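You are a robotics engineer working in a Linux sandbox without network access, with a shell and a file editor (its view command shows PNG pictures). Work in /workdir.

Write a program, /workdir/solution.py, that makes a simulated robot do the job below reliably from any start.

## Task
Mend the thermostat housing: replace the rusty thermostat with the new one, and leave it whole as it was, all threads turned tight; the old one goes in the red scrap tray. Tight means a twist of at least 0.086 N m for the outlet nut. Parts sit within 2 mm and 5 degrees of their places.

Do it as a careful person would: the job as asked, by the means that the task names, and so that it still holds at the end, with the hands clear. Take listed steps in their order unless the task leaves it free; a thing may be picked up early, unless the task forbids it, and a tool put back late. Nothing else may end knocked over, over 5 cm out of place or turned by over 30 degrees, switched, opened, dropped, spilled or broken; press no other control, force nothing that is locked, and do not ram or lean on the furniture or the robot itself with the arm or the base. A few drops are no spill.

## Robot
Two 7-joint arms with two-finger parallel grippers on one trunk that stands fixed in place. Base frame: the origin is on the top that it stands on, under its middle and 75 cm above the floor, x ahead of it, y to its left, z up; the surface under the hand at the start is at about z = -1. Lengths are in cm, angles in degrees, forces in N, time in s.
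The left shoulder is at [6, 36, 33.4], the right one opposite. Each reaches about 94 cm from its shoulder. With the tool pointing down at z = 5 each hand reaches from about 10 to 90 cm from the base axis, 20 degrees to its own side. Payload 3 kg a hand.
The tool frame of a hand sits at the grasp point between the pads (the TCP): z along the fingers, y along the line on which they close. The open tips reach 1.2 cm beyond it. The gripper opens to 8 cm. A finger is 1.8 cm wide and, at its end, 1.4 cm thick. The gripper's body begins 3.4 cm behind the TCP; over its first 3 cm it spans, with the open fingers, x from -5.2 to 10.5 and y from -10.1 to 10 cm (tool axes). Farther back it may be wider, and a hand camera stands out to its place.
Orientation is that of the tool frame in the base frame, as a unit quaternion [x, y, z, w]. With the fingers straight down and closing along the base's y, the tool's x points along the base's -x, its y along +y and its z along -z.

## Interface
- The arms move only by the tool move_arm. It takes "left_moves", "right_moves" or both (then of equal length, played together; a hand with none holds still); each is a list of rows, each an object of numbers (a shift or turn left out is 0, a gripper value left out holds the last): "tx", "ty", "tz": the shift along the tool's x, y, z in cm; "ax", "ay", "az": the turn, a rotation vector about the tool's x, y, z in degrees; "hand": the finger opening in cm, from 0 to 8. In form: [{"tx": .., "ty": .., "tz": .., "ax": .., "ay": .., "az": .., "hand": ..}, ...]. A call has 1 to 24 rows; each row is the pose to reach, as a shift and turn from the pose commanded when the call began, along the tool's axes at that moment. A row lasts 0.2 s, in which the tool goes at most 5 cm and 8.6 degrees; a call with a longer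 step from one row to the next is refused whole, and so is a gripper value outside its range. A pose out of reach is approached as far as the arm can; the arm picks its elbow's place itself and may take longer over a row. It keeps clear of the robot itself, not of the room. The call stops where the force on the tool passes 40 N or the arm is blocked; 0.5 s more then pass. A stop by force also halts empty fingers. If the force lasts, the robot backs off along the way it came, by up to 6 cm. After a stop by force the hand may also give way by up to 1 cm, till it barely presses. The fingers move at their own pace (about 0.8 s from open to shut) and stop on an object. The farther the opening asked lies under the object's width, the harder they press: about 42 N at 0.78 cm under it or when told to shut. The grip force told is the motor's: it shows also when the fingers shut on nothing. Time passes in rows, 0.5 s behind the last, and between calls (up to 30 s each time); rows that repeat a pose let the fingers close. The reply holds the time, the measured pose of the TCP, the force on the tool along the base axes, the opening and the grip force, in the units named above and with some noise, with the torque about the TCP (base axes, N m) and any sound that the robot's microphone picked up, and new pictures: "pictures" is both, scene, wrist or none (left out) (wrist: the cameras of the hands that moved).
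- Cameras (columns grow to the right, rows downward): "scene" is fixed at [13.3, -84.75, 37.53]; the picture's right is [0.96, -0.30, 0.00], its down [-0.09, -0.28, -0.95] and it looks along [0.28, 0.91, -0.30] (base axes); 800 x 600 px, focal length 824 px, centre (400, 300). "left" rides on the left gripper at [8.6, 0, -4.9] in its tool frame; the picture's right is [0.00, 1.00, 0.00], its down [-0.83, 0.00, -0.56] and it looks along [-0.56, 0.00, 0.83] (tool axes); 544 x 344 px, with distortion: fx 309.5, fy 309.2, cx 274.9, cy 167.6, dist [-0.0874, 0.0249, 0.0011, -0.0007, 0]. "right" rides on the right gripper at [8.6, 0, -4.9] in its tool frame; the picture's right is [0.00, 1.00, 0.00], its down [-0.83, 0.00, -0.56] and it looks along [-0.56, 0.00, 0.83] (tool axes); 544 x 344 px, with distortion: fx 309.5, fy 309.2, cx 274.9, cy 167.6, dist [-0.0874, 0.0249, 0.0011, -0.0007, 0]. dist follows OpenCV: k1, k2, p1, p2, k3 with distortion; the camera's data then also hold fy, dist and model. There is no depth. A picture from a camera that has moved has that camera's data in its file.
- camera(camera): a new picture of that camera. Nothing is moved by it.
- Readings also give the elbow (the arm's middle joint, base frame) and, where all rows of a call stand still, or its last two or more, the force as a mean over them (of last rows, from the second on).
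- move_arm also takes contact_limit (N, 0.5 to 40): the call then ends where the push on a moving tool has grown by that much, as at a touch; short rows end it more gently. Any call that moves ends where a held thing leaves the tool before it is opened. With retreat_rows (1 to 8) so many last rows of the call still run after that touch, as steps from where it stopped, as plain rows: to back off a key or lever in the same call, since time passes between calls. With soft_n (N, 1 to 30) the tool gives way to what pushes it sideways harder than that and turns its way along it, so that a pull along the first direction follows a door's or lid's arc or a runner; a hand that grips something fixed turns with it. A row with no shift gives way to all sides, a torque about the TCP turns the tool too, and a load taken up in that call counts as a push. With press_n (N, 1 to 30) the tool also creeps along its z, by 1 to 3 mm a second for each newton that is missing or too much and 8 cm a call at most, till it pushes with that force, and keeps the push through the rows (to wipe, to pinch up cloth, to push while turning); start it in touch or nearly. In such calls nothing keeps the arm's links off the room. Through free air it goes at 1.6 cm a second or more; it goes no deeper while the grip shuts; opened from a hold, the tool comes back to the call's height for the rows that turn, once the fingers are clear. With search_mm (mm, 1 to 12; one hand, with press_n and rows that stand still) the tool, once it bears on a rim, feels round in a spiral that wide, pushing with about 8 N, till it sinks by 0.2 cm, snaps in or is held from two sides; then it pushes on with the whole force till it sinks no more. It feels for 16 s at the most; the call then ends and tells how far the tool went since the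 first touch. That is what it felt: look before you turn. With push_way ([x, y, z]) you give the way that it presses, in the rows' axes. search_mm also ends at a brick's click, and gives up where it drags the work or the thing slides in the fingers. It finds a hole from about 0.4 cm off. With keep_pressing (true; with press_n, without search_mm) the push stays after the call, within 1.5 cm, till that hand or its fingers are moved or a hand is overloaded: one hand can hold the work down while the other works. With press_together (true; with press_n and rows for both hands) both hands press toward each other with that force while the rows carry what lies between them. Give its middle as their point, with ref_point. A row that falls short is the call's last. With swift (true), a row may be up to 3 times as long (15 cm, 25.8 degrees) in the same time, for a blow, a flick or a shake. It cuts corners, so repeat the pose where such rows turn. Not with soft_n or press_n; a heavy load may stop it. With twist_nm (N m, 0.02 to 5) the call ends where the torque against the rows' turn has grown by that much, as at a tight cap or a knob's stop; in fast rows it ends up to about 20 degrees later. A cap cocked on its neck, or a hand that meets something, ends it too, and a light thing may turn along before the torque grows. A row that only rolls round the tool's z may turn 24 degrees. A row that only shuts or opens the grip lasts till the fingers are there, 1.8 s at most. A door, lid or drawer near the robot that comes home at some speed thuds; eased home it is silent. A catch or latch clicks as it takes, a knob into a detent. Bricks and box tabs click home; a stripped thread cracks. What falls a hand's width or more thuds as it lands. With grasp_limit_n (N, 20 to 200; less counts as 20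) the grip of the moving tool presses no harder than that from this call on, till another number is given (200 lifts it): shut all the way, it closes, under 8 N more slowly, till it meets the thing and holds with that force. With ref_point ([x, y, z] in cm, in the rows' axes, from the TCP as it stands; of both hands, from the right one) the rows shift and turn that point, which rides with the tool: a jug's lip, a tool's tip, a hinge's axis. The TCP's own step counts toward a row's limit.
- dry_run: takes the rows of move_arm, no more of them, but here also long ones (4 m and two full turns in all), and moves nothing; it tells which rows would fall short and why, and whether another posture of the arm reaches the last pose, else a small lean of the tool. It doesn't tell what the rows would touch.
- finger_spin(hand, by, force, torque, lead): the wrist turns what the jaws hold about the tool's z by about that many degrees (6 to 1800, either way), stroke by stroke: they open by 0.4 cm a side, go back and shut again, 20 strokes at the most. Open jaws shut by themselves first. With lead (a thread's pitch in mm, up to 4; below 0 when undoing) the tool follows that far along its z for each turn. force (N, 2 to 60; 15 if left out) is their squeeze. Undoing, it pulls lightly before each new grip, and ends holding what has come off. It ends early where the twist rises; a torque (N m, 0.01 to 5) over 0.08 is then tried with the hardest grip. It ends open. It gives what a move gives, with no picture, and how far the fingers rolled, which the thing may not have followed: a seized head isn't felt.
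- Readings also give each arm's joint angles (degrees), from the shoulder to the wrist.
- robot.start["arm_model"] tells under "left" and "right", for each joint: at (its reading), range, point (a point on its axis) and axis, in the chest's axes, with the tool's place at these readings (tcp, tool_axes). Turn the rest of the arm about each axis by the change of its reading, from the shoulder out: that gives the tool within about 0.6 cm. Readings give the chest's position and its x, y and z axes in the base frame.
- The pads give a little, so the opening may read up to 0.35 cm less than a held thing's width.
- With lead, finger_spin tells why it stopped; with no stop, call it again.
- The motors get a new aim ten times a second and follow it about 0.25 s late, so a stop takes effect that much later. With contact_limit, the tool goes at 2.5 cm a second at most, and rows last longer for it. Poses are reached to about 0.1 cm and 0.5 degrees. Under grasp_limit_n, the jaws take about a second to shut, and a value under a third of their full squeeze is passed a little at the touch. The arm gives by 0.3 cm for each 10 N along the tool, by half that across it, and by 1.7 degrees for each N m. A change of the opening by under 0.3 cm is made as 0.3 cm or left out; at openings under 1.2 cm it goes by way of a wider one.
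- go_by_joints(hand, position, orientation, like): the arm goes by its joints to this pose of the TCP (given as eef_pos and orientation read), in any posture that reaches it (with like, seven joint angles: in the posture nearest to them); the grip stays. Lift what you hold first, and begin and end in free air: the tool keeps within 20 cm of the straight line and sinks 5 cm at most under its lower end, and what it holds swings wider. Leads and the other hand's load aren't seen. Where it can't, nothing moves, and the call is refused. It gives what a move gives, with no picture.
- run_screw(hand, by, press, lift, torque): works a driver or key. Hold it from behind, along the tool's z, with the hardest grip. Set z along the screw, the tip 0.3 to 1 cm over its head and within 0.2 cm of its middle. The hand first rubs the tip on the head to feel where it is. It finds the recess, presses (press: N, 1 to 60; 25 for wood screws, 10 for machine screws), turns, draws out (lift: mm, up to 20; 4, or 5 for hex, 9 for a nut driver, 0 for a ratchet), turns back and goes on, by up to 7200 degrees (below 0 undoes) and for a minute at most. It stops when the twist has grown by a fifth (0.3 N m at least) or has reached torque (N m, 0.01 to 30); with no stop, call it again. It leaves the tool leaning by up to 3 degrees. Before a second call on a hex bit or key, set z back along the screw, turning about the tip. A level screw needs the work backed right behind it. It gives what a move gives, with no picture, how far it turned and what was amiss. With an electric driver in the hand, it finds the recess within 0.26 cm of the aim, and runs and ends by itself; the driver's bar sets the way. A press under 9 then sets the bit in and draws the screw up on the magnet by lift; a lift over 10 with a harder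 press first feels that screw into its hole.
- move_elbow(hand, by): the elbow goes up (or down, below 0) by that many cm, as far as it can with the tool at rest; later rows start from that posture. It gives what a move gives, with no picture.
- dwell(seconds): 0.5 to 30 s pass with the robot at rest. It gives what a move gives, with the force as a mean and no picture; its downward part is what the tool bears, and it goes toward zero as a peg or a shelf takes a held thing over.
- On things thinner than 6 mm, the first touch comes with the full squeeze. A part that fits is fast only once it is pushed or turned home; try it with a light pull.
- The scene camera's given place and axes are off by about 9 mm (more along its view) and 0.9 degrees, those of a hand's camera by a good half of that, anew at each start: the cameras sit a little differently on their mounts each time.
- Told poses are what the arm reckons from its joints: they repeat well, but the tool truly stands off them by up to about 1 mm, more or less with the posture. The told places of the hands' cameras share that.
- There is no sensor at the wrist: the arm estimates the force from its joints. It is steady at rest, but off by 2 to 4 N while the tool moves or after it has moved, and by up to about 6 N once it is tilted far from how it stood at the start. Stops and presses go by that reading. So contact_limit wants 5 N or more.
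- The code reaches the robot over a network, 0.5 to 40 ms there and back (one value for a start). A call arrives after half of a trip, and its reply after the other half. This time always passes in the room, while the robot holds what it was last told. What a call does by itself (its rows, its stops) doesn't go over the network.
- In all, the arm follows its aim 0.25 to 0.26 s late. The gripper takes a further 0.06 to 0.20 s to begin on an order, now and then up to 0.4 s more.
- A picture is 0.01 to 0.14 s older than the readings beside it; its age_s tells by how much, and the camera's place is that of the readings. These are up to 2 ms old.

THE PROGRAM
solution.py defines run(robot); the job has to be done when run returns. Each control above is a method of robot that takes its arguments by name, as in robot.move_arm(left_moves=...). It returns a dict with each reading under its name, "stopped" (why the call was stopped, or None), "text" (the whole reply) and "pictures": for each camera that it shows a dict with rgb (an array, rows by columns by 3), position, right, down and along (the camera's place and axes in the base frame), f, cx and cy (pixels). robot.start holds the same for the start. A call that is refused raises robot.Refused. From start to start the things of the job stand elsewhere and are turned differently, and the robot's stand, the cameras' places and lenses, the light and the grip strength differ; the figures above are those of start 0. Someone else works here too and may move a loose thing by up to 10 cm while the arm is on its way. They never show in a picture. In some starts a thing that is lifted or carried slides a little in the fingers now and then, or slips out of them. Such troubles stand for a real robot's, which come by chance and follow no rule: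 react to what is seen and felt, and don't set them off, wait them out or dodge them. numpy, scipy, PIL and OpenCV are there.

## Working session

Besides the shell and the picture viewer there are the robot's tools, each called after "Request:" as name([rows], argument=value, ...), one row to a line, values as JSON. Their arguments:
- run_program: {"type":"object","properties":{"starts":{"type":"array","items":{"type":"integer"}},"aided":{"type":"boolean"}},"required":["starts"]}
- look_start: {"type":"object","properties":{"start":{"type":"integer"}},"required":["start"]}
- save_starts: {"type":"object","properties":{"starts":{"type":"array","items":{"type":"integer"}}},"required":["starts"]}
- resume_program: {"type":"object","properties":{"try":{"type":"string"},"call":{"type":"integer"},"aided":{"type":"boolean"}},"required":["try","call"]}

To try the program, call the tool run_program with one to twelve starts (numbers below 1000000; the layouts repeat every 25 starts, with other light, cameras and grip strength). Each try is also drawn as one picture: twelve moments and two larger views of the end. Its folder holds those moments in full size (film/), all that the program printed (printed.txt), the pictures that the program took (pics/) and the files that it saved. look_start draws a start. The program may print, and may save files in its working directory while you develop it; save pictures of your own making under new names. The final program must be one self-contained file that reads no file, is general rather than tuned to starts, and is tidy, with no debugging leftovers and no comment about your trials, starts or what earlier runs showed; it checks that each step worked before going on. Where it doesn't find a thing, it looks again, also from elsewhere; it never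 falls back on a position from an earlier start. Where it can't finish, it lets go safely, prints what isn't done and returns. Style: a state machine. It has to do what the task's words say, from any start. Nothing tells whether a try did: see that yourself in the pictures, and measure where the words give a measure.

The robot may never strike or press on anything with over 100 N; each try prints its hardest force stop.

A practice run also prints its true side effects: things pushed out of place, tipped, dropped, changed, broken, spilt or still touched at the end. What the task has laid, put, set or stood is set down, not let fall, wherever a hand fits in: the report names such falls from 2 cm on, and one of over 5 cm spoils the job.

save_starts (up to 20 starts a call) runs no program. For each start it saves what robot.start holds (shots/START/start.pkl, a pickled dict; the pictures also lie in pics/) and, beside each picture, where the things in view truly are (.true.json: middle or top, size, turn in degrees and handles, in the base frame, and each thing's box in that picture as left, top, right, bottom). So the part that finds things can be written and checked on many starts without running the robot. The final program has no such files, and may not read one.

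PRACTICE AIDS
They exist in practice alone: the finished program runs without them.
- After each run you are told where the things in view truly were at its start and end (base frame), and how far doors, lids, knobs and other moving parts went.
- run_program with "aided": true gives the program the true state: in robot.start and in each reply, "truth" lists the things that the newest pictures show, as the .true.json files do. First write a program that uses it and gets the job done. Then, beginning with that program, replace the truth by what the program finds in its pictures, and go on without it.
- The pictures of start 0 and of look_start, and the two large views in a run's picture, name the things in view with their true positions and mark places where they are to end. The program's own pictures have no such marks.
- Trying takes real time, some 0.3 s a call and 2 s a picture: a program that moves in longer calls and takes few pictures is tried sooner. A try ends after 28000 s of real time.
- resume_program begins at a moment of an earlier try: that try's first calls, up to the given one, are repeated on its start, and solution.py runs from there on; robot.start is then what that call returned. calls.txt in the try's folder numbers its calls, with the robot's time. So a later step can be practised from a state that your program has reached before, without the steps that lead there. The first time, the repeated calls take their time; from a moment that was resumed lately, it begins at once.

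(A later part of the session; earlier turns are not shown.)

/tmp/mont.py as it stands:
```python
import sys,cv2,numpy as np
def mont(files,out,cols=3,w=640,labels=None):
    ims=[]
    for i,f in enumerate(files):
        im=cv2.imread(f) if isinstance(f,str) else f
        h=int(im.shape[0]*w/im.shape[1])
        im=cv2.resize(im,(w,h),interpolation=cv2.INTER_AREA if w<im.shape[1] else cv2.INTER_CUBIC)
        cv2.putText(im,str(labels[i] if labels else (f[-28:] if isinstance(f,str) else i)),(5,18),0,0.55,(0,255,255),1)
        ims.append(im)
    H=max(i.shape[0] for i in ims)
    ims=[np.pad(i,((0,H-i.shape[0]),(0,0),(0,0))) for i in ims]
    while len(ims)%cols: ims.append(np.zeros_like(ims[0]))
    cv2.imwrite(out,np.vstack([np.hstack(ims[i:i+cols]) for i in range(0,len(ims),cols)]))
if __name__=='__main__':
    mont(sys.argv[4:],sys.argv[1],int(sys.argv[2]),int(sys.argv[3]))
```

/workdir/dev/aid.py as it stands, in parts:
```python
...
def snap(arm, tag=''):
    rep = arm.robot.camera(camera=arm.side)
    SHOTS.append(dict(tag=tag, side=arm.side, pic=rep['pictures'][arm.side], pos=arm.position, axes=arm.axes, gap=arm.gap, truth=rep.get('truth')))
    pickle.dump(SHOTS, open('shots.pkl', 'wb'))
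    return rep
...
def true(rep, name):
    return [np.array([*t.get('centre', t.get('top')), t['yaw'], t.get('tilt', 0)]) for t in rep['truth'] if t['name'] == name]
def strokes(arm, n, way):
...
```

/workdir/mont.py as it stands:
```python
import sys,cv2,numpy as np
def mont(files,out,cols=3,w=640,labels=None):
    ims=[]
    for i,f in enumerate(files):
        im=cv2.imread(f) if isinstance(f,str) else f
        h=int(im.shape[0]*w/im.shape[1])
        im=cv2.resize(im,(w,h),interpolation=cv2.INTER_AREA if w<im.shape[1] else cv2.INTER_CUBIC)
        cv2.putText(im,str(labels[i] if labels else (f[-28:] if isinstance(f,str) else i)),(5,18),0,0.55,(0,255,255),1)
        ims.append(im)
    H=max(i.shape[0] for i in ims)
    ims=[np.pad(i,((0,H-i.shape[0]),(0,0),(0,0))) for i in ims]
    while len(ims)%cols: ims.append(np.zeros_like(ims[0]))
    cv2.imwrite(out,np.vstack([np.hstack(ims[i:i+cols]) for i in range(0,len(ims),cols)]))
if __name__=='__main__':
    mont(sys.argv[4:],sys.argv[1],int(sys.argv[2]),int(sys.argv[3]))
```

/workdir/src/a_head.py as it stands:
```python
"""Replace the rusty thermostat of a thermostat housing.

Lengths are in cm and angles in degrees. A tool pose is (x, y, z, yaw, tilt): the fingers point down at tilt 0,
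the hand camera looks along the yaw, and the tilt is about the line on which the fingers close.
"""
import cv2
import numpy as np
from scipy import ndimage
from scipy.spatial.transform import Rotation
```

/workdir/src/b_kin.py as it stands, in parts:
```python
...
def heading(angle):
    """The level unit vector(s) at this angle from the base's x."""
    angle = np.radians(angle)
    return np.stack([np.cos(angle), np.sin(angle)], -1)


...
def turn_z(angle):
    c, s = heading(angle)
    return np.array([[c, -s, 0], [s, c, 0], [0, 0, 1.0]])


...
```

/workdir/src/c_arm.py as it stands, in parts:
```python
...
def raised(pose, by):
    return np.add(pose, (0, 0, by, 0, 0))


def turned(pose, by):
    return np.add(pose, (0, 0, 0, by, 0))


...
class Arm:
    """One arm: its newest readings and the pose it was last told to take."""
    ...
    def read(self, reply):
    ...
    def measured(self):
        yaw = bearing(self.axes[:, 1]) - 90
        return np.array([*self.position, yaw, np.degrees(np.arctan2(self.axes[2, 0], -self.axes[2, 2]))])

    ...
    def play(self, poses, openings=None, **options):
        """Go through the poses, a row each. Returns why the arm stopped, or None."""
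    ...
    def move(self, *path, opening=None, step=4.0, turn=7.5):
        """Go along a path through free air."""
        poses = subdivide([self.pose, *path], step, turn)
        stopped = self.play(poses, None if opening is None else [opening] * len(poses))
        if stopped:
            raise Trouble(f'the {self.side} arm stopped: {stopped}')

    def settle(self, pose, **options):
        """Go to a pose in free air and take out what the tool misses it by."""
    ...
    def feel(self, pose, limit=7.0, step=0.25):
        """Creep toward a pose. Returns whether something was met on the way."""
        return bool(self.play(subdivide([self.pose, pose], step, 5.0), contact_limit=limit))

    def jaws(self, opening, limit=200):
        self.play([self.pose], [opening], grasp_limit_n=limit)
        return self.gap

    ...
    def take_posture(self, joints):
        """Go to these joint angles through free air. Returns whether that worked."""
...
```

```bash
cd /workdir; cat runs/016_start0/printed.txt | cut -c1-200
```

```text
pressed t 635.2 [ 18.5   -2.07   7.8  -24.49   0.09] gap 1.26 17.2 F [-0.9  4.3 12.7] 0.1 
0 1 [ 18.5   -2.08   7.79 -34.19  -0.07] [-2.   1.7 12.3] -0.06 [18.5 -2.1  6.8 -4.   0. ] [ 20.8  -6.7   3.2 -85.    0. ] 0
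0 2 [ 18.49  -2.09   7.78 -44.41   0.  ] [-0.8  1.  11.4] 0.05 [ 18.5  -2.1   6.8 -15.    0. ] [ 20.8  -6.7   3.2 -85.    0. ] 0
0 3 [ 18.48  -2.09   7.77 -54.51  -0.21] [-2.5 -0.1 12.1] 0.1 [ 18.5  -2.1   6.8 -25.    0. ] [ 20.8  -6.7   3.2 -85.    0. ] 0
0 4 [ 18.47  -2.1    7.76 -64.58  -0.26] [-1.9  0.6 13.3] 0.0 [ 18.5  -2.1   6.8 -35.    0. ] [ 20.8  -6.7   3.2 -85.    0. ] 0
0 5 [ 18.47  -2.11   7.75 -74.4    0.02] [-1.6  0.5 12.4] 0.0 [ 18.5  -2.1   6.8 -44.    0. ] [ 20.8  -6.7   3.2 -85.    0. ] 0
0 6 [ 18.45  -2.08   7.72 -84.32  -0.24] [-2.8  0.8 11.6] 0.05 [ 18.5  -2.1   6.8 -54.    0. ] [ 20.8  -6.7   3.2 -85.    0. ] 0
pressed t 644.2 [ 18.51  -2.01   7.79 -24.71   0.14] gap 1.26 21.0 F [-1.   4.  11.6] 0.11 
1 1 [ 18.51  -2.02   7.78 -34.19   0.11] [-1.8  4.5 14.6] 0.1 [ 18.6  -2.    6.8 -64.    0. ] [ 20.8  -6.6   3.2 -85.    0. ] 0
1 2 [ 18.51  -2.03   7.77 -44.41   0.11] [-0.6  2.9 11.7] 0.06 [ 18.6  -2.    6.8 -74.    0. ] [ 20.8  -6.6   3.2 -85.    0. ] 0
1 3 [ 18.5   -2.03   7.77 -54.41   0.1 ] [ 0.1  3.3 12.4] -0.07 [ 18.6  -2.1   6.8 -84.    0. ] [ 20.8  -6.6   3.2 -85.    0. ] 0
1 4 [ 18.5   -2.04   7.77 -64.27   0.  ] [-0.5  3.8 12.1] -0.09 [ 18.6  -2.1   6.8 -94.    0. ] [ 20.8  -6.6   3.2 -85.    0. ] 0
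1 5 [ 18.49  -2.04   7.76 -74.4    0.  ] [-1.3  3.8 12.1] 0.01 [  18.6   -2.1    6.8 -104.     0. ] [ 20.8  -6.6   3.2 -85.    0. ] 0
1 6 [ 18.49  -2.04   7.76 -84.32  -0.16] [-1.3  2.7 13.4] 0.11 [  18.6   -2.1    6.8 -114.     0. ] [ 20.8  -6.6   3.2 -85.    0. ] 0
pressed t 653.0 [ 18.49  -2.03   7.77 -24.24  -0.22] gap 1.26 20.4 F [-0.1  3.1 13.4] -0.01 
2 1 [ 18.49  -2.03   7.76 -34.44  -0.25] [-1.7  2.8 12.4] 0.06 [  18.5   -2.1    6.8 -124.     0. ] [ 20.8  -6.6   3.2 -85.    0. ] 0
2 2 [ 18.49  -2.03   7.76 -44.16  -0.36] [-1.8  3.1 13.1] -0.07 [  18.5   -2.1    6.8 -134.     0. ] [ 20.8  -6.6   3.2 -85.    0. ] 0
2 3 [ 18.48  -2.04   7.75 -54.26  -0.1 ] [-0.3  5.3 13.8] 0.07 [  18.5   -2.1    6.8 -144.     0. ] [ 20.8  -6.6   3.2 -85.    0. ] 0
2 4 [ 18.48  -2.04   7.75 -64.27  -0.07] [-0.8  2.9 12.9] 0.02 [  18.5   -2.1    6.8 -154.     0. ] [ 20.8  -6.6   3.2 -85.    0. ] 0
2 5 [ 18.5   -2.06   7.74 -74.4    0.09] [-0.8  4.5 12.9] 0.05 [  18.5   -2.1    6.8 -164.     0. ] [ 20.8  -6.6   3.2 -85.    0. ] 0
2 6 [ 18.5   -2.07   7.71 -84.32   0.  ] [-2.5  3.1 12.9] 0.09 [  18.5   -2.1    6.8 -174.     0. ] [ 20.8  -6.7   3.2 -85.    0. ] 0
pressed t 661.2 [ 18.54  -2.02   7.77 -24.37   0.  ] gap 1.26 20.7 F [-1.   3.  13.3] 0.04 
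3 1 [ 18.55  -2.03   7.74 -33.97  -0.14] [-1.1  3.2 11.7] 0.21 [ 18.6  -2.    6.8 179.    0. ] [ 20.8  -6.6   3.2 -85.    0. ] 0
3 2 [ 18.6   -2.07   7.67 -44.31  -0.11] [2.3 1.8 8.3] 0.0 [ 18.6  -2.    6.8 178.    0. ] [ 20.8  -6.6   3.2 -85.    0. ] 0
3 3 [ 18.57  -2.1    7.6  -54.16  -0.26] [-1.7  1.7 10. ] 0.15 [ 18.6  -2.    6.8 178.    0. ] [ 20.8  -6.6   3.2 -85.    0. ] 0
3 4 [ 18.56  -2.12   7.59 -64.27   0.02] [-1.1  1.6  9.4] 0.06 [ 18.6  -2.    6.8 178.    0. ] [ 20.8  -6.6   3.2 -85.    0. ] 0
3 5 [ 18.57  -2.15   7.61 -74.31  -0.34] [-1.2 -0.8  8.6] 0.15 [ 18.6  -2.    6.8 178.    0. ] [ 20.8  -6.6   3.2 -85.    0. ] 0
3 6 [ 18.53  -2.18   7.58 -84.41  -0.25] [ 1.8 -1.5  7.9] 0.05 [ 18.6  -2.    6.8 178.    0. ] [ 20.8  -6.6   3.2 -85.    0. ] 0
pressed t 670.5 [ 18.51  -2.02   7.76 -24.82  -0.22] gap 1.32 18.1 F [-1.2  3.  12.5] 0.03 
4 1 [ 18.55  -2.07   7.65 -34.3   -0.29] [-0.8  2.5  9.3] 0.25 [ 18.4  -2.    6.8 179.    0. ] [ 20.8  -6.5   3.2 -84.    0. ] 0
4 2 [ 18.56  -2.14   7.58 -44.05  -0.26] [-1.5 -0.8  8.5] 0.21 [ 18.4  -2.    6.8 179.    0. ] [ 20.8  -6.5   3.2 -84.    0. ] 0
4 3 [ 18.52  -2.16   7.58 -54.51  -0.1 ] [-0.4  1.5  9.3] 0.23 [ 18.4  -2.    6.8 179.    0. ] [ 20.8  -6.5   3.2 -84.    0. ] 0
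4 4 [ 18.51  -2.21   7.61 -64.17  -0.32] [-2.2 -1.6  8.4] 0.13 [ 18.4  -2.    6.8 179.    0. ] [ 20.8  -6.5   3.2 -84.    0. ] 0
4 5 [ 18.52  -2.24   7.61 -74.47  -0.34] [-0.2 -2.1  6.3] 0.12 [ 18.5  -2.    6.8 179.    0. ] [ 20.8  -6.5   3.2 -84.    0. ] 0
4 6 [ 18.47  -2.18   7.6  -84.41  -0.16] [-2.2 -2.9  9. ] 0.04 [ 18.5  -1.9   6.8 179.    0. ] [ 20.8  -6.5   3.2 -84.    0. ] 0
pressed t 679.3 [ 18.51  -2.04   7.77 -24.49   0.02] gap 1.32 18.3 F [-1.3  1.7 12.6] -0.01 
5 1 [ 18.52  -2.06   7.66 -34.08  -0.11] [-1.2  2.5  9.7] 0.25 [ 18.4  -2.    6.8 180.    0. ] [ 20.8  -6.5   3.2 -83.    0. ] 0
5 2 [ 18.52  -2.13   7.62 -44.16  -0.15] [-2.4  0.6  7.4] 0.2 [ 18.4  -2.    6.8 180.    0. ] [ 20.9  -6.5   3.2 -83.    0. ] 0
5 3 [ 18.53  -2.18   7.6  -54.26  -0.41] [-0.6 -3.6  6.8] 0.17 [ 18.4  -2.    6.8 180.    0. ] [ 20.9  -6.5   3.2 -83.    0. ] 0
5 4 [ 18.49  -2.15   7.6  -64.58  -0.06] [-2.9 -2.1  8. ] 0.16 [ 18.4  -2.    6.8 180.    0. ] [ 20.9  -6.5   3.2 -83.    0. ] 0
5 5 [ 18.47  -2.2    7.58 -74.47  -0.41] [-4.1 -3.2  8.2] 0.1 [ 18.4  -2.    6.8 179.    0. ] [ 20.9  -6.5   3.2 -83.    0. ] 0
5 6 [ 18.45  -2.24   7.57 -84.81  -0.08] [-2.2 -2.8  8.3] 0.01 [ 18.5  -1.9   6.8 179.    0. ] [ 20.9  -6.5   3.2 -83.    0. ] 0
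pressed t 688.2 [ 18.51  -2.04   7.72 -24.6   -0.02] gap 1.3 19.4 F [-0.7  3.5 12.6] -0.09 
6 1 [ 18.53  -2.08   7.66 -34.08  -0.04] [-0.7  2.1  8.1] 0.26 [  18.4   -2.     6.8 -179.     0. ] [ 20.9  -6.5   3.2 -82.    0. ] 0
6 2 [ 18.58  -2.15   7.62 -44.05  -0.3 ] [ 0.4 -1.5  6.7] 0.23 [  18.4   -2.     6.8 -179.     0. ] [ 20.9  -6.5   3.2 -82.    0. ] 0
6 3 [ 18.58  -2.15   7.59 -54.41  -0.31] [-2.3 -0.8  7.3] 0.18 [  18.5   -2.     6.8 -180.     0. ] [ 20.9  -6.5   3.2 -82.    0. ] 0
6 4 [ 18.55  -2.22   7.62 -64.42  -0.51] [-3.  -4.1  7.7] 0.1 [  18.5   -2.     6.8 -180.     0. ] [ 20.9  -6.5   3.2 -82.    0. ] 0
6 5 [ 18.5   -2.22   7.61 -74.4   -0.09] [-4.5 -1.3  8.8] 0.04 [  18.5   -2.     6.8 -180.     0. ] [ 21.   -6.5   3.2 -82.    0. ] 0
6 6 [ 18.51  -2.22   7.61 -84.57  -0.33] [-3.6 -3.9  7.7] -0.08 [  18.5   -1.9    6.8 -180.     0. ] [ 21.   -6.4   3.2 -82.    0. ] 0
pressed t 697.0 [ 18.53  -2.02   7.78 -24.96   0.  ] gap 1.3 19.5 F [-0.2  3.5 12.9] -0.09 
7 1 [ 18.56  -2.06   7.68 -33.83  -0.14] [-2.   2.3 12.4] 0.23 [  18.4   -2.     6.8 -179.     0. ] [ 21.   -6.4   3.2 -82.    0. ] 0
7 2 [ 18.56  -2.1    7.6  -44.31   0.  ] [ 1.5 -3.2  7.7] 0.18 [  18.5   -2.     6.8 -179.     0. ] [ 21.   -6.4   3.2 -82.    0. ] 0
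7 3 [ 18.52  -2.12   7.58 -54.26  -0.41] [-2.  -1.7  7.6] 0.08 [  18.5   -2.     6.8 -179.     0. ] [ 21.   -6.4   3.2 -82.    0. ] 0
7 4 [ 18.52  -2.18   7.59 -64.52  -0.41] [-0.2 -1.5  9.4] 0.05 [  18.5   -2.     6.8 -179.     0. ] [ 21.   -6.4   3.2 -82.    0. ] 0
7 5 [ 18.53  -2.19   7.59 -74.47   0.  ] [-2.1 -1.   8.8] 0.0 [  18.5   -1.9    6.8 -179.     0. ] [ 21.   -6.4   3.2 -82.    0. ] 0
7 6 [ 18.48  -2.16   7.59 -84.57  -0.01] [-2.7 -0.6  9.2] -0.01 [  18.5   -1.9    6.8 -179.     0. ] [ 21.   -6.4   3.2 -82.    0. ] 0
pressed t 706.6 [ 18.55  -2.03   7.75 -24.6    0.  ] gap 1.3 19.4 F [-1.1  2.5 12.2] -0.08 
8 1 [ 18.55  -2.07   7.68 -34.08  -0.03] [-0.7  1.2 11.9] 0.18 [  18.4   -2.     6.8 -179.     0. ] [ 21.   -6.4   3.2 -81.    0. ] 0
8 2 [ 18.54  -2.12   7.63 -44.3   -0.17] [ 1.8 -0.1  8.5] 0.16 [  18.4   -2.     6.8 -179.     0. ] [ 21.   -6.4   3.2 -81.    0. ] 0
8 3 [ 18.51  -2.19   7.59 -54.     0.05] [-1.8 -2.4  8.6] 0.2 [  18.4   -2.     6.8 -179.     0. ] [ 21.   -6.4   3.2 -81.    0. ] 0
8 4 [ 18.51  -2.19   7.59 -64.42  -0.1 ] [-2.3 -2.4  9.3] 0.07 [  18.5   -1.9    6.8 -179.     0. ] [ 21.   -6.4   3.2 -82.    0. ] 0
8 5 [ 18.5   -2.19   7.6  -74.47  -0.32] [-2.4 -1.8  8.3] 0.0 [  18.5   -1.9    6.8 -179.     0. ] [ 21.   -6.4   3.2 -82.    0. ] 0
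8 6 [ 18.48  -2.22   7.6  -84.49  -0.49] [-2.8 -2.6 10.2] 0.02 [  18.5   -1.9    6.8 -179.     0. ] [ 21.   -6.3   3.2 -82.    0. ] 0
pressed [ 18.56  -2.03   7.8  -25.18  -0.06] [ 0.3 -0.6  2. ] 0.02 [  18.4   -1.7    6.8 -179.     0. ] [ 21.   -6.2   3.2 -81.    0. ]
pressed [ 18.56  -2.04   7.8  -26.6   -0.17] [-0.1 -1.1  1.8] 0.05 [  18.4   -1.7    6.8 -179.     0. ] [ 21.   -6.2   3.2 -81.    0. ]
pressed [ 18.55  -2.04   7.79 -27.41  -0.06] [0.4 0.  1.3] 0.06 [  18.4   -1.7    6.8 -179.     0. ] [ 21.   -6.2   3.2 -81.    0. ]
pressed [ 18.55  -2.04   7.79 -28.38  -0.05] [1.1 0.2 0.4] 0.1 [  18.4   -1.7    6.8 -179.     0. ] [ 21.   -6.2   3.2 -81.    0. ]
pressed [ 18.55  -2.04   7.78 -29.43  -0.16] [ 0.6 -0.7  0.8] 0.13 [  18.4   -1.7    6.8 -179.     0. ] [ 21.   -6.2   3.2 -81.    0. ]
pressed [ 18.55  -2.04   7.77 -30.38  -0.05] [ 0.3 -0.9  1.6] 0.08 [  18.4   -1.7    6.8 -179.     0. ] [ 21.   -6.2   3.2 -81.    0. ]
pressed [ 18.55  -2.04   7.77 -31.43  -0.05] [ 0.3 -1.5  1.8] 0.1 [  18.4   -1.7    6.8 -179.     0. ] [ 21.   -6.2   3.2 -81.    0. ]
pressed [ 18.56  -2.03   7.76 -32.41  -0.05] [ 0.8 -0.8  2.1] 0.16 [  18.4   -1.7    6.8 -179.     0. ] [ 21.   -6.2   3.2 -81.    0. ]
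free [ 18.57  -2.02   8.25 -33.35  -0.04] [ 1.4 -0.4  1.2] 0.02 [  18.4   -1.7    6.8 -179.     0. ] [ 21.   -6.2   3.2 -81.    0. ]
free [ 18.57  -2.02   8.24 -34.44  -0.04] [ 0.7 -0.9  2.2] -0.01 [  18.4   -1.7    6.8 -179.     0. ] [ 21.   -6.2   3.2 -81.    0. ]
free [ 18.57  -2.03   8.24 -35.38  -0.15] [ 0.1 -1.   2.3] 0.0 [  18.4   -1.7    6.8 -179.     0. ] [ 21.   -6.2   3.2 -81.    0. ]
free [ 18.57  -2.03   8.24 -36.36  -0.15] [ 0.8 -1.   0.9] 0.06 [  18.4   -1.7    6.8 -179.     0. ] [ 21.   -6.2   3.2 -81.    0. ]
free [ 18.57  -2.03   8.23 -37.45  -0.14] [ 1.5 -0.8  2.2] 0.07 [  18.4   -1.7    6.8 -179.     0. ] [ 21.   -6.2   3.2 -81.    0. ]
free [ 18.57  -2.03   8.23 -38.43  -0.14] [ 0.9 -2.   2.2] 0.07 [  18.4   -1.7    6.8 -179.     0. ] [ 21.   -6.2   3.2 -81.    0. ]
free [ 18.57  -2.03   8.22 -39.52  -0.14] [ 0.6 -1.2  2.3] 0.08 [  18.4   -1.7    6.8 -179.     0. ] [ 21.   -6.2   3.2 -81.    0. ]
free [ 18.57  -2.03   8.22 -40.49  -0.14] [ 1.5 -0.6  1.7] 0.07 [  18.4   -1.7    6.8 -179.     0. ] [ 21.   -6.2   3.2 -81.    0. ]
free [ 18.57  -2.03   8.22 -41.47  -0.13] [ 0.6 -0.5  2.2] 0.05 [  18.4   -1.7    6.8 -179.     0. ] [ 21.   -6.2   3.2 -81.    0. ]
free [ 18.57  -2.03   8.21 -42.3   -0.13] [ 0.5 -0.1  2. ] 0.05 [  18.4   -1.7    6.8 -179.     0. ] [ 21.   -6.2   3.2 -81.    0. ]
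hard t 729.9 [ 18.53  -2.04   7.58 -45.28  -0.08] gap 1.8 0.0 F [-1.   1.9 10.4] 0.11 
      [  18.4   -1.7    6.8 -179.     0. ] [ 21.   -6.2   3.2 -81.    0. ]
hard t 730.6 [ 18.48  -2.06   7.57 -48.16   0.2 ] gap 1.82 0.0 F [ 0.5  1.9 11.4] 0.14 
      [  18.4   -1.7    6.8 -179.     0. ] [ 21.   -6.2   3.2 -81.    0. ]
hard t 731.4 [ 18.48  -2.06   7.58 -51.44   0.1 ] gap 1.8 0.0 F [-3.8  2.3  9.8] 0.09 
      [  18.4   -1.7    6.8 -179.     0. ] [ 21.   -6.2   3.2 -81.    0. ]
hard t 732.1 [ 18.46  -2.05   7.57 -54.16   0.  ] gap 1.8 0.0 F [-2.8  2.8  9.2] 0.14 
      [  18.4   -1.7    6.8 -179.     0. ] [ 21.   -6.2   3.2 -81.    0. ]
hard t 732.8 [ 18.47  -2.07   7.57 -57.39   0.06] gap 1.8 0.1 F [-3.4  1.7  9.5] 0.08 
      [  18.4   -1.7    6.8 -179.     0. ] [ 21.   -6.2   3.2 -81.    0. ]
hard t 733.5 [ 18.49  -2.06   7.58 -60.26  -0.26] gap 1.76 0.0 F [-5.   0.1 11.4] 0.08 
      [  18.4   -1.7    6.8 -179.     0. ] [ 21.   -6.2   3.2 -81.    0. ]
hard t 734.2 [ 18.56  -2.08   7.41 -63.34  -0.06] gap 1.82 0.3 F [-0.9 -0.3  8. ] 0.07 
      [  18.4   -1.7    6.8 -179.     0. ] [ 21.   -6.2   3.2 -81.    0. ]
hard t 734.9 [ 18.57  -2.12   7.42 -66.43   0.  ] gap 1.8 0.0 F [ 1.9 -1.6  7.8] 0.03 
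      [  18.4   -1.7    6.8 -179.     0. ] [ 21.   -6.2   3.2 -81.    0. ]
hard t 735.6 [ 18.56  -2.16   7.42 -69.32   0.  ] gap 1.82 0.3 F [ 0.3 -2.7  7.9] 0.13 
      [  18.4   -1.7    6.8 -179.     0. ] [ 21.   -6.2   3.2 -81.    0. ]
hard t 736.3 [ 18.57  -2.14   7.43 -72.18  -0.09] gap 1.84 0.8 F [-1.4 -3.2  6.6] 0.1 
      [  18.4   -1.7    6.8 -179.     0. ] [ 21.   -6.2   3.2 -81.    0. ]
hard t 737.1 [ 18.54  -2.17   7.42 -75.62  -0.18] gap 1.8 0.4 F [ 0.  -1.5  5.8] 0.11 
      [  18.4   -1.7    6.8 -179.     0. ] [ 21.   -6.2   3.2 -81.    0. ]
hard t 737.9 [ 18.56  -2.13   7.41 -78.55   0.25] gap 1.84 1.6 F [-2.7 -2.   6.8] 0.09 
      [  18.5   -1.7    6.8 -179.     0. ] [ 21.   -6.1   3.2 -81.    0. ]
open [ 18.57  -2.03   8.3  -77.66   0.25] [ 0.2 -0.9  0.7] -0.04 [  18.5   -1.7    6.8 -179.     0. ] [ 21.   -6.1   3.2 -81.    0. ]
open [ 18.58  -2.03   8.29 -76.68   0.32] [-0.6 -0.8  1.5] -0.01 [  18.5   -1.7    6.8 -179.     0. ] [ 21.   -6.1   3.2 -81.    0. ]
open [ 18.58  -2.03   8.29 -75.71   0.32] [ 1.2 -0.2  1.4] -0.08 [  18.5   -1.7    6.8 -179.     0. ] [ 21.   -6.1   3.2 -81.    0. ]
open [ 18.58  -2.03   8.28 -74.31   0.32] [1.1 0.  1.7] -0.03 [  18.5   -1.7    6.8 -179.     0. ] [ 21.   -6.1   3.2 -81.    0. ]
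open [ 18.58  -2.03   8.28 -73.49   0.32] [-0.3 -0.6  0.4] -0.02 [  18.5   -1.7    6.8 -179.     0. ] [ 21.   -6.1   3.2 -81.    0. ]
open [ 18.58  -2.04   8.28 -72.5    0.32] [-0.3 -0.3  0.5] 0.15 [  18.5   -1.7    6.8 -179.     0. ] [ 21.   -6.1   3.2 -81.    0. ]
open [ 18.57  -2.04   8.27 -71.45   0.32] [ 0.  -0.6  0.8] 0.15 [  18.5   -1.7    6.8 -179.     0. ] [ 21.   -6.1   3.2 -81.    0. ]
open [ 18.58  -2.04   8.27 -70.72   0.25] [ 0.5 -2.2  0.5] 0.15 [  18.5   -1.7    6.8 -179.     0. ] [ 21.   -6.1   3.2 -81.    0. ]
open [ 18.57  -2.04   8.27 -69.64   0.32] [ 1.7 -2.   1.1] 0.01 [  18.5   -1.7    6.8 -179.     0. ] [ 21.   -6.1   3.2 -81.    0. ]
open [ 18.57  -2.04   8.26 -68.65   0.25] [ 1.5 -1.6  1.7] 0.03 [  18.5   -1.7    6.8 -179.     0. ] [ 21.   -6.1   3.2 -81.    0. ]
```

```bash
cd /workdir && head -c 600 dev/layouts.json; echo; cat > /tmp/lay.py <<'EOF'
import json,cv2,numpy as np,sys
sys.path.insert(0,'/workdir')
from mont import mont
exec(open('/workdir/src/a_head.py').read()+open('/workdir/src/b_kin.py').read())
L=json.load(open('/workdir/dev/layouts.json'))
ims=[];lab=[]
S=3
def P(p): return (int((60-p[1])*S),int((58-p[0])*S))
def box(im,c,yaw,a,b,col,t=-1):
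    pts=np.array([P(np.array(c[:2])+i*a/2*heading(yaw)+j*b/2*heading(yaw+90)) for i,j in((1,1),(1,-1),(-1,-1),(-1,1))]); cv2.fillPoly(im,[pts],col)
for k,l in L.items():
    im=np.full((85*S,120*S,3),90,np.uint8)
    for sg in (1,-1): box(im,(3,36*sg),0,26,22,(30,30,30)); cv2.circle(im,P((6,36*sg)),8*S,(200,200,200),-1)
    cv2.circle(im,P((0,0)),5*S,(200,200,200),-1)
    if l.get('leaf') or l.get('leaflet'):
        f=l.get('leaf') or l.get('leaflet'); box(im,f,f[2],42,19.3,(255,255,255))
    if l['tray']: box(im,l['tray'],l['tray'][2],15,11,(0,0,200))
    if l['new']: cv2.circle(im,P(l['new']),int(2.7*S),(255,255,0),-1)
    if l['c']:
        box(im,l['c'],l['yaw'],12,10.5,(150,150,150)); cv2.circle(im,P(l['c']),int(2*S),(0,0,0),-1)
        for a in (90,210,330): cv2.circle(im,P(l['c']+5*heading(l['yaw']+a)),3,(0,200,255),-1)
    cv2.rectangle(im,(0,0),(im.shape[1]-1,im.shape[0]-1),(0,255,0),1)
    ims.append(im);lab.append(k)
mont(ims,'/workdir/view/lay.png',6,330,lab)
EOF
python3 /tmp/lay.py
```

```text
{"0": {"c": [21.3, -6.3], "yaw": -86.0, "new": [22.6, -26.7], "tray": [17.3, 9.8, -78.0], "leaf": [49.9, -9.6, -67.0]}, "1": {"c": [20.5, -11.4], "yaw": -72.0, "new": [33.2, -25.9], "tray": [15.0, 21.2, -80.0], "leaf": [50.0, -8.7, -75.0]}, "2": {"c": [19.9, -11.3], "yaw": -105.0, "new": [22.9, -30.5], "tray": [19.8, 11.5, -87.0], "leaf": [47.7, -26.1, -80.0]}, "3": {"c": [11.8, 16.5], "yaw": -48.0, "new": [16.4, -3.9], "tray": [25.7, 36.3, -96.0], "leaf": [51.0, 16.9, -84.0]}, "4": {"c": [22.1, -21.2], "yaw": -59.0, "new": [27.1, -37.0], "tray": [17.6, 10.2, -77.0], "leaf": [43.4, -2.7, -66.0
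```

View /workdir/view/lay.png

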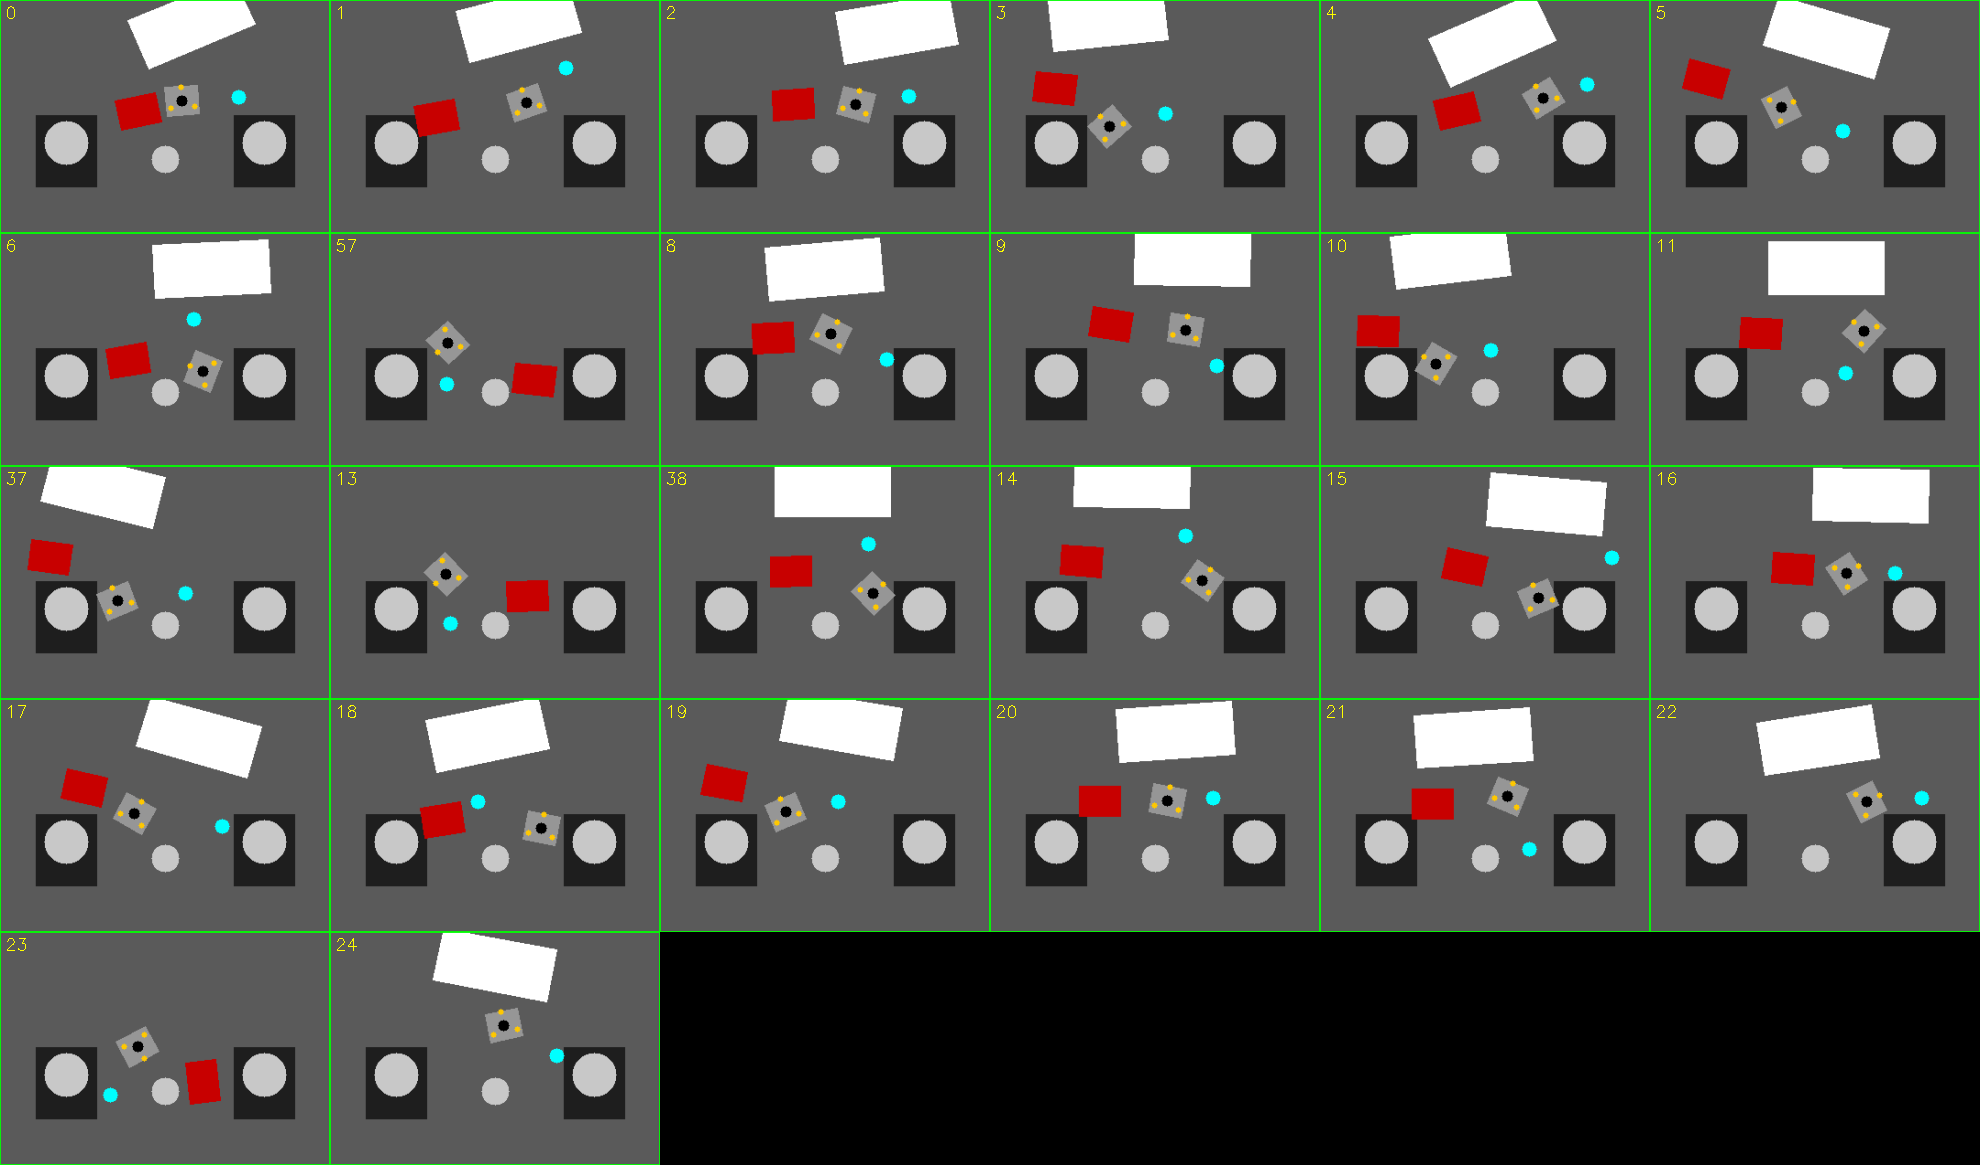

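```bash
cd /workdir && cat > dev/e11.py <<'EOF'
def run(robot):
    L = Arm(robot, 'left'); z0 = -1.0; R = Arm(robot, 'right')
    H = lambda: true(L.reply, 'thermostat housing')[0]
    def centre():
        hs = H()
        return hs[:2] + (turn_z(hs[3] + 86) @ [0.6, 0.47, 0])[:2], hs[3]
    def brief(tag, *a): print(tag, L.measured(), L.force, L.gap, *a)
    L.move([22, -12, 12, -70, 0]); snap(L, 'open')
    c = np.array([21.36, -6.17])
    L.move([*c, 10, -114, 0], opening=3.6)
    L.feel([*c, 5.9, -114, 0], step=0.4); L.jaws(0)
    L.move(raised(L.pose, 7.0), step=0.7)
    L.move([18.5, 8, 13, -90, 0]); L.move([18.5, 8, 5, -90, 0])
    L.feel([18.5, 8, 3.3, -90, 0], step=0.1); L.jaws(5)
    L.move(raised(L.pose, 8))
    L.move([*c, 12, -160, 0], [22.6, -26.7, 12, -160, 0], [22.6, -26.7, 6, -160, 0], opening=3.6)
    L.feel([22.6, -26.7, 3.7, -160, 0], step=0.4); L.jaws(0); brief('new')
    L.move([22.6, -26.7, 13, -160, 0], [*c, 13, -114, 0]); snap(L, 'heldnew')
    for d in ((0, 0), (0.05, 0), (-0.05, 0), (0, 0.07), (0, -0.07), (-0.12, 0), (0, 0.15), (0.2, 0)):
        L.move(np.array([*(c + d), 7.2, -114, 0]), step=1)
        L.feel([*(c + d), 5.0, -114, 0], step=0.15); brief(d, true(L.reply, 'new thermostat'), H())
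        if d != (0.2, 0): L.move(raised(L.pose, 1.2))
    L.jaws(2.8); brief('released', true(L.reply, 'new thermostat'), H()); snap(L, 'released')
    L.move([*c, 5.9, -114, 0]); L.jaws(0); L.jaws(2.8); brief('again', true(L.reply, 'new thermostat'), H())
    L.move([*c, 13, -114, 0], [33, -30, 13, -90, 0], [33, -30, 8, -90, 0], opening=5)
    L.feel([33, -30, 3.8, -90, 0], step=0.5); L.jaws(0); brief('outlet')
    L.move([33, -30, 13, -90, 0]); p = np.array([21.24, -6.21, 12.6, -115.8, 0]); L.move(p); snap(L, 'heldoutlet')
    for d in ((0, 0, 0), (0.07, 0, 0), (-0.07, 0, 0), (0, 0.12, 0), (0, -0.12, 0), (0, 0, 1.5), (0, 0, -1.5), (0.2, 0, 0), (0, 0, 0)):
        q = p + [d[0], d[1], 0, d[2], 0]; L.move(q)
        L.feel(raised(q, -4.3), step=0.25); brief(d, true(L.reply, 'water outlet'), H())
        L.move(q, step=1)
    L.feel(raised(q, -4.3), step=0.25); L.jaws(5)
    L.move(raised(L.pose, 4), [27.05, -20, 13, -105, 0], [27.05, -20, 3, -105, 0]); L.jaws(2.4)
    L.feel([27.05, -20, 0.55, -105, 0]); L.jaws(0); brief('nut')
    L.move([27.05, -20, 12.5, -105, 0])
    c, hy = centre()
    n = c + 5 * heading(hy + 90 + 120)
    L.move([*n, 12.5, -24, 0]); L.settle(np.array([*n, 9.4, -24, 0])); snap(L, 'heldnut')
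    nut = lambda: (min(true(L.reply, 'outlet nut'), key=lambda t: np.linalg.norm(t[:2] - n[:2])), H())
    for d in ((0, 0), (0.07, 0), (-0.07, 0), (0, 0.12), (0, -0.12), (0.18, 0), (-0.18, 0), (0, 0.27), (0, -0.4), (0.15, 0)):
        L.move([*(n + d), 9.2, -24, 0]); L.feel([*(n + d), 7.9, -24, 0], step=0.1, limit=6); brief(d, *nut())
        if d != (0.15, 0): L.move(raised(L.pose, 1))
    L.play([turned(L.pose, -20), turned(L.pose, -40), turned(L.pose, -60)]); brief('turned', *nut())
    L.jaws(1.85); brief('open', *nut()); L.move(turned(L.pose, 60), turn=20); snap(L, 'screw')
    strokes(L, 6, -1); brief('screwed', *nut())
EOF
cat src/a_head.py src/b_kin.py src/c_arm.py dev/aid.py dev/e11.py > solution.py
```

```text
(no output)
```

Request:
resume_program(try="011_start0", call=210, aided=true)

```text
start 0: the program ran to its end; ended at 648 s after 122 calls; force stops 0; side effects: none; picture: runs/017_start0/film.png
truly, at the start (base frame, cm): thermostat housing middle [20.7, -6.7, 3.2], turned -86.0 degrees; new thermostat middle [22.6, -26.7, 1.1], turned 70.0 degrees; water outlet middle [22.5, -6.2, 7.2], turned -86.0 degrees; outlet nut middle [26.3, -5.9, 6.8], turned -86.0 degrees; outlet nut middle [18.5, -2.1, 6.8], turned -86.0 degrees; outlet nut middle [19.1, -10.7, 6.8], turned -86.0 degrees; scrap top [17.3, 9.8, -0.6], turned -78.0 degrees; leaflet middle [49.9, -9.6, 12.3], turned -67.0 degrees
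truly, at the end (base frame, cm): thermostat housing middle [20.5, -6.1, 3.2], turned -86.0 degrees; water outlet middle [22.3, -5.5, 7.2], turned -85.0 degrees; outlet nut middle [30.9, -17.0, -0.4], turned 165.0 degrees; outlet nut middle [31.1, 3.0, -0.4], turned -46.0 degrees; outlet nut middle [18.8, -3.2, 5.4], turned -128.0 degrees; rusty thermostat middle [18.6, 7.9, 1.5], turned -60.0 degrees; scrap top [17.3, 9.8, -0.6], turned -78.0 degrees; red scrap tray middle [17.3, 9.8, 0.5], turned -78.0 degrees; leaflet middle [50.1, -9.9, 12.3], turned -67.0 degrees
,  10.1, -84. ,   0. ])] [ 20.7  -6.5   3.2 -84.    0. ]
(0, 0, 1.5) [  21.24   -6.19   12.05 -114.75    0.03] [-0.6  0.7  1.8] 3.26 [array([ 22.6,  -6. ,  10.2, -83. ,   0. ])] [ 20.7  -6.6   3.2 -84.    0. ]
(0, 0, -1.5) [  21.22   -6.18   12.07 -116.97    0.1 ] [0.  0.2 2.2] 3.26 [array([ 22.6,  -6. ,  10.2, -86. ,   0. ])] [ 20.7  -6.6   3.2 -84.    0. ]
(0.2, 0, 0) [  21.49   -6.39   12.19 -115.99    0.  ] [ 0.7 -0.5  2.6] 3.26 [array([ 22.8,  -6.2,  10.3, -84. ,   0. ])] [ 20.7  -6.6   3.2 -84.    0. ]
(0, 0, 0) [  21.26   -6.16    9.1  -115.99    0.  ] [ 0.1 -0.9  2.3] 3.26 [array([ 22.6,  -6. ,   7.2, -84. ,   0. ])] [ 20.7  -6.6   3.2 -84.    0. ]
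nut [  27.06  -20.04    0.58 -105.27   -0.14] [-0.4 -0.2  1.5] 1.24
(0, 0) [ 18.38  -2.06   8.78 -24.35   0.09] [0.7 0.3 2.2] 1.24 [  18.4   -2.1    7.8 -175.     0. ] [ 20.7  -6.6   3.2 -84.    0. ]
(0.07, 0) [ 18.38  -2.03   8.77 -23.77   0.09] [-0.3 -0.5  2.3] 1.24 [  18.4   -2.1    7.7 -174.     0. ] [ 20.7  -6.6   3.2 -84.    0. ]
(-0.07, 0) [ 18.28  -2.09   8.84 -23.77   0.09] [ 0.4 -0.6  2.1] 1.24 [  18.3   -2.1    7.8 -174.     0. ] [ 20.7  -6.6   3.2 -84.    0. ]
(0, 0.12) [ 18.38  -1.9    8.55 -24.24  -0.38] [-0.1 -1.2  2. ] 1.24 [  18.4   -1.9    7.5 -174.     0. ] [ 20.7  -6.5   3.2 -84.    0. ]
(0, -0.12) [ 18.33  -2.25   8.92 -24.24  -0.05] [0.5 0.  1.1] 1.24 [  18.3   -2.3    7.9 -174.     2. ] [ 20.6  -6.3   3.2 -85.    0. ]
(0.18, 0) [ 18.55  -2.02   8.93 -23.9    0.02] [ 0.4 -0.8  0.5] 1.24 [  18.5   -2.     7.9 -174.     2. ] [ 20.6  -6.3   3.2 -85.    0. ]
(-0.18, 0) [ 18.14  -2.14   8.91 -23.9    0.02] [ 0.5 -1.5  2.7] 1.24 [  18.1   -2.2    7.9 -174.     2. ] [ 20.6  -6.3   3.2 -85.    0. ]
(0, 0.27) [ 18.35  -1.71   8.59 -23.9    0.  ] [0.4 0.4 2.6] 1.24 [  18.3   -1.7    7.5 -174.     0. ] [ 20.6  -6.3   3.2 -85.    0. ]
(0, -0.4) [ 18.37  -2.47   8.91 -23.9    0.06] [ 0.4 -0.6  2.1] 1.24 [  18.4   -2.5    7.9 -174.     2. ] [ 20.5  -6.1   3.2 -86.    0. ]
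(0.15, 0) [ 18.53  -2.11   8.9  -23.9    0.16] [0.5 0.1 1.9] 1.24 [  18.5   -2.1    7.9 -174.     2. ] [ 20.5  -6.1   3.2 -86.    0. ]
turned [ 18.48  -2.13   8.9  -83.68   0.09] [-0.3 -0.7  2. ] 1.24 [ 18.5  -2.1   7.9 126.    2. ] [ 20.5  -6.1   3.2 -86.    0. ]
open [ 18.48  -2.13   8.9  -84.16   0.09] [ 0.2 -0.9  1.7] 1.84 [  18.8   -3.2    5.4 -128.   180. ] [ 20.5  -6.1   3.2 -86.    0. ]
screwed [ 18.5   -2.11   8.78 -24.01  -0.14] [ 0.8 -0.7  1.3] 1.84 [  18.8   -3.2    5.4 -128.   180. ] [ 20.5  -6.1   3.2 -86.    0. ]
```

```bash
cd /workdir; cat runs/017_start0/printed.txt | cut -c1-200 | head -22
```

```text
new [  22.53  -26.65    3.66 -159.85    0.23] [-0.1 -0.7  3.2] 1.96
(0, 0) [  21.31   -6.09    6.04 -114.34    0.13] [0.4 0.3 2.6] 1.96 [array([ 21.3,  -6.3,   3.5, 116. ,   3. ])] [ 20.8  -6.6   3.2 -84.    0. ]
(0.05, 0) [  21.37   -6.23    6.21 -113.83    0.09] [-0.3  0.   1.9] 1.96 [array([ 21.4,  -6.4,   3.6, 117. ,   4. ])] [ 20.8  -6.6   3.2 -84.    0. ]
(-0.05, 0) [  21.3    -6.18    6.08 -113.83    0.13] [ 0.4 -0.4  1.4] 1.98 [array([ 21.3,  -6.4,   3.5, 117. ,   4. ])] [ 20.8  -6.7   3.2 -84.    0. ]
(0, 0.07) [  21.4    -6.17    5.86 -114.24   -0.41] [-0.6 -1.3  2.3] 1.98 [array([ 21.4,  -6.2,   3.3, 118. ,   0. ])] [ 20.8  -6.7   3.2 -84.    0. ]
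(0, -0.07) [  21.37   -6.18    5.87 -113.83    0.16] [-0.3  0.   1.2] 1.98 [array([ 21.4,  -6.3,   3.3, 118. ,   0. ])] [ 20.8  -6.7   3.2 -84.    0. ]
(-0.12, 0) [  21.26   -6.15    5.85 -113.83    0.16] [ 0.9 -0.7  1.7] 1.98 [array([ 21.3,  -6.2,   3.3, 118. ,   0. ])] [ 20.8  -6.7   3.2 -84.    0. ]
(0, 0.15) [  21.3    -6.04    5.85 -114.24   -0.25] [ 0.5 -0.1  1.9] 1.98 [array([ 21.4,  -6.1,   3.3, 118. ,   0. ])] [ 20.8  -6.7   3.2 -84.    0. ]
(0.2, 0) [  21.57   -6.13    6.26 -114.24    0.22] [ 0.9 -1.3  0.7] 1.98 [array([ 21.6,  -6.2,   3.7, 118. ,   0. ])] [ 20.8  -6.7   3.2 -84.    0. ]
released [  21.57   -6.13    6.25 -114.24    0.22] [ 0.9 -1.   0.8] 2.78 [array([ 21.4,  -6.2,   3.3, 118. ,   0. ])] [ 20.8  -6.7   3.2 -84.    0. ]
again [  21.37   -6.19    5.95 -113.67   -0.32] [ 0.4 -0.1  1.4] 2.76 [array([ 21.4,  -6.2,   3.3, 118. ,   0. ])] [ 20.8  -6.7   3.2 -84.    0. ]
outlet [ 33.09 -29.98   3.88 -89.68  -0.08] [ 1.  -2.   1.3] 3.26
(0, 0, 0) [  21.31   -6.23    9.12 -115.58   -0.06] [-0.3 -1.1  1.8] 3.26 [array([ 22.6,  -6. ,   7.2, -84. ,   0. ])] [ 20.8  -6.7   3.2 -84.    0. ]
(0.07, 0, 0) [  21.26   -6.19    9.11 -115.58    0.1 ] [ 1.5 -0.5  1.8] 3.26 [array([ 22.6,  -6. ,   7.2, -84. ,   0. ])] [ 20.8  -6.6   3.2 -84.    0. ]
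(-0.07, 0, 0) [  21.2    -6.26    9.12 -116.15   -0.02] [ 0.1 -0.3  2. ] 3.26 [array([ 22.5,  -6.1,   7.2, -85. ,   0. ])] [ 20.7  -6.6   3.2 -84.    0. ]
(0, 0.12, 0) [  21.21   -6.08    9.11 -115.58   -0.13] [ 0.7 -0.3  2.3] 3.26 [array([ 22.5,  -5.9,   7.3, -84. ,   0. ])] [ 20.7  -6.6   3.2 -84.    0. ]
(0, -0.12, 0) [  21.2    -6.24   11.97 -115.58    0.03] [ 0.8 -0.1  1.2] 3.26 [array([ 22.5,  -6. ,  10.1, -84. ,   0. ])] [ 20.7  -6.5   3.2 -84.    0. ]
(0, 0, 1.5) [  21.24   -6.19   12.05 -114.75    0.03] [-0.6  0.7  1.8] 3.26 [array([ 22.6,  -6. ,  10.2, -83. ,   0. ])] [ 20.7  -6.6   3.2 -84.    0. ]
(0, 0, -1.5) [  21.22   -6.18   12.07 -116.97    0.1 ] [0.  0.2 2.2] 3.26 [array([ 22.6,  -6. ,  10.2, -86. ,   0. ])] [ 20.7  -6.6   3.2 -84.    0. ]
(0.2, 0, 0) [  21.49   -6.39   12.19 -115.99    0.  ] [ 0.7 -0.5  2.6] 3.26 [array([ 22.8,  -6.2,  10.3, -84. ,   0. ])] [ 20.7  -6.6   3.2 -84.    0. ]
(0, 0, 0) [  21.26   -6.16    9.1  -115.99    0.  ] [ 0.1 -0.9  2.3] 3.26 [array([ 22.6,  -6. ,   7.2, -84. ,   0. ])] [ 20.7  -6.6   3.2 -84.    0. ]
nut [  27.06  -20.04    0.58 -105.27   -0.14] [-0.4 -0.2  1.5] 1.24
```

```bash
cd /workdir && cat > dev/e12.py <<'EOF'
def run(robot):
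    L, R = Arm(robot, 'left'), Arm(robot, 'right')
    for a in (L, R): a.move([*a.pose[:2], 40, *a.pose[3:]])
    R.take_posture([-80, 5, 0, 105, 0, 70, 0]); L.take_posture([60, -22, 0, 135, 0, 67, 0])
    rng = np.random.default_rng(0)
    np.set_printoptions(precision=2)
    for y in (-24, -140):
        p = np.array([20, -2, 16, y, 0.]); L.move(p); print('arrive', L.measured() - p)
        for k in range(3): L.read(robot.dwell(seconds=0.5)); print(' dwell', L.measured() - p)
        for k in range(10):
            m = L.measured(); d = np.array([*rng.normal(0, 0.06, 2), 0, 0, 0]); L.move(L.pose + d); print('  small', d[:2], L.measured() - m, L.measured() - L.pose)
        for dz in (-0.5, -0.5, 1, -0.5, -0.5, -3, 3, -3):
            m = L.measured(); L.feel(raised(L.pose, dz), step=abs(dz) / 5); print('  z', dz, L.measured() - m, L.measured() - L.pose)
    print(L.reply['left_eef_pos'], L.reply['left_orientation'])
    pic = robot.camera(camera='left')['pictures']['left']; print({k: v for k, v in pic.items() if k != 'rgb'})
EOF
cat src/a_head.py src/b_kin.py src/c_arm.py dev/aid.py dev/e12.py > solution.py
```

```text
(no output)
```

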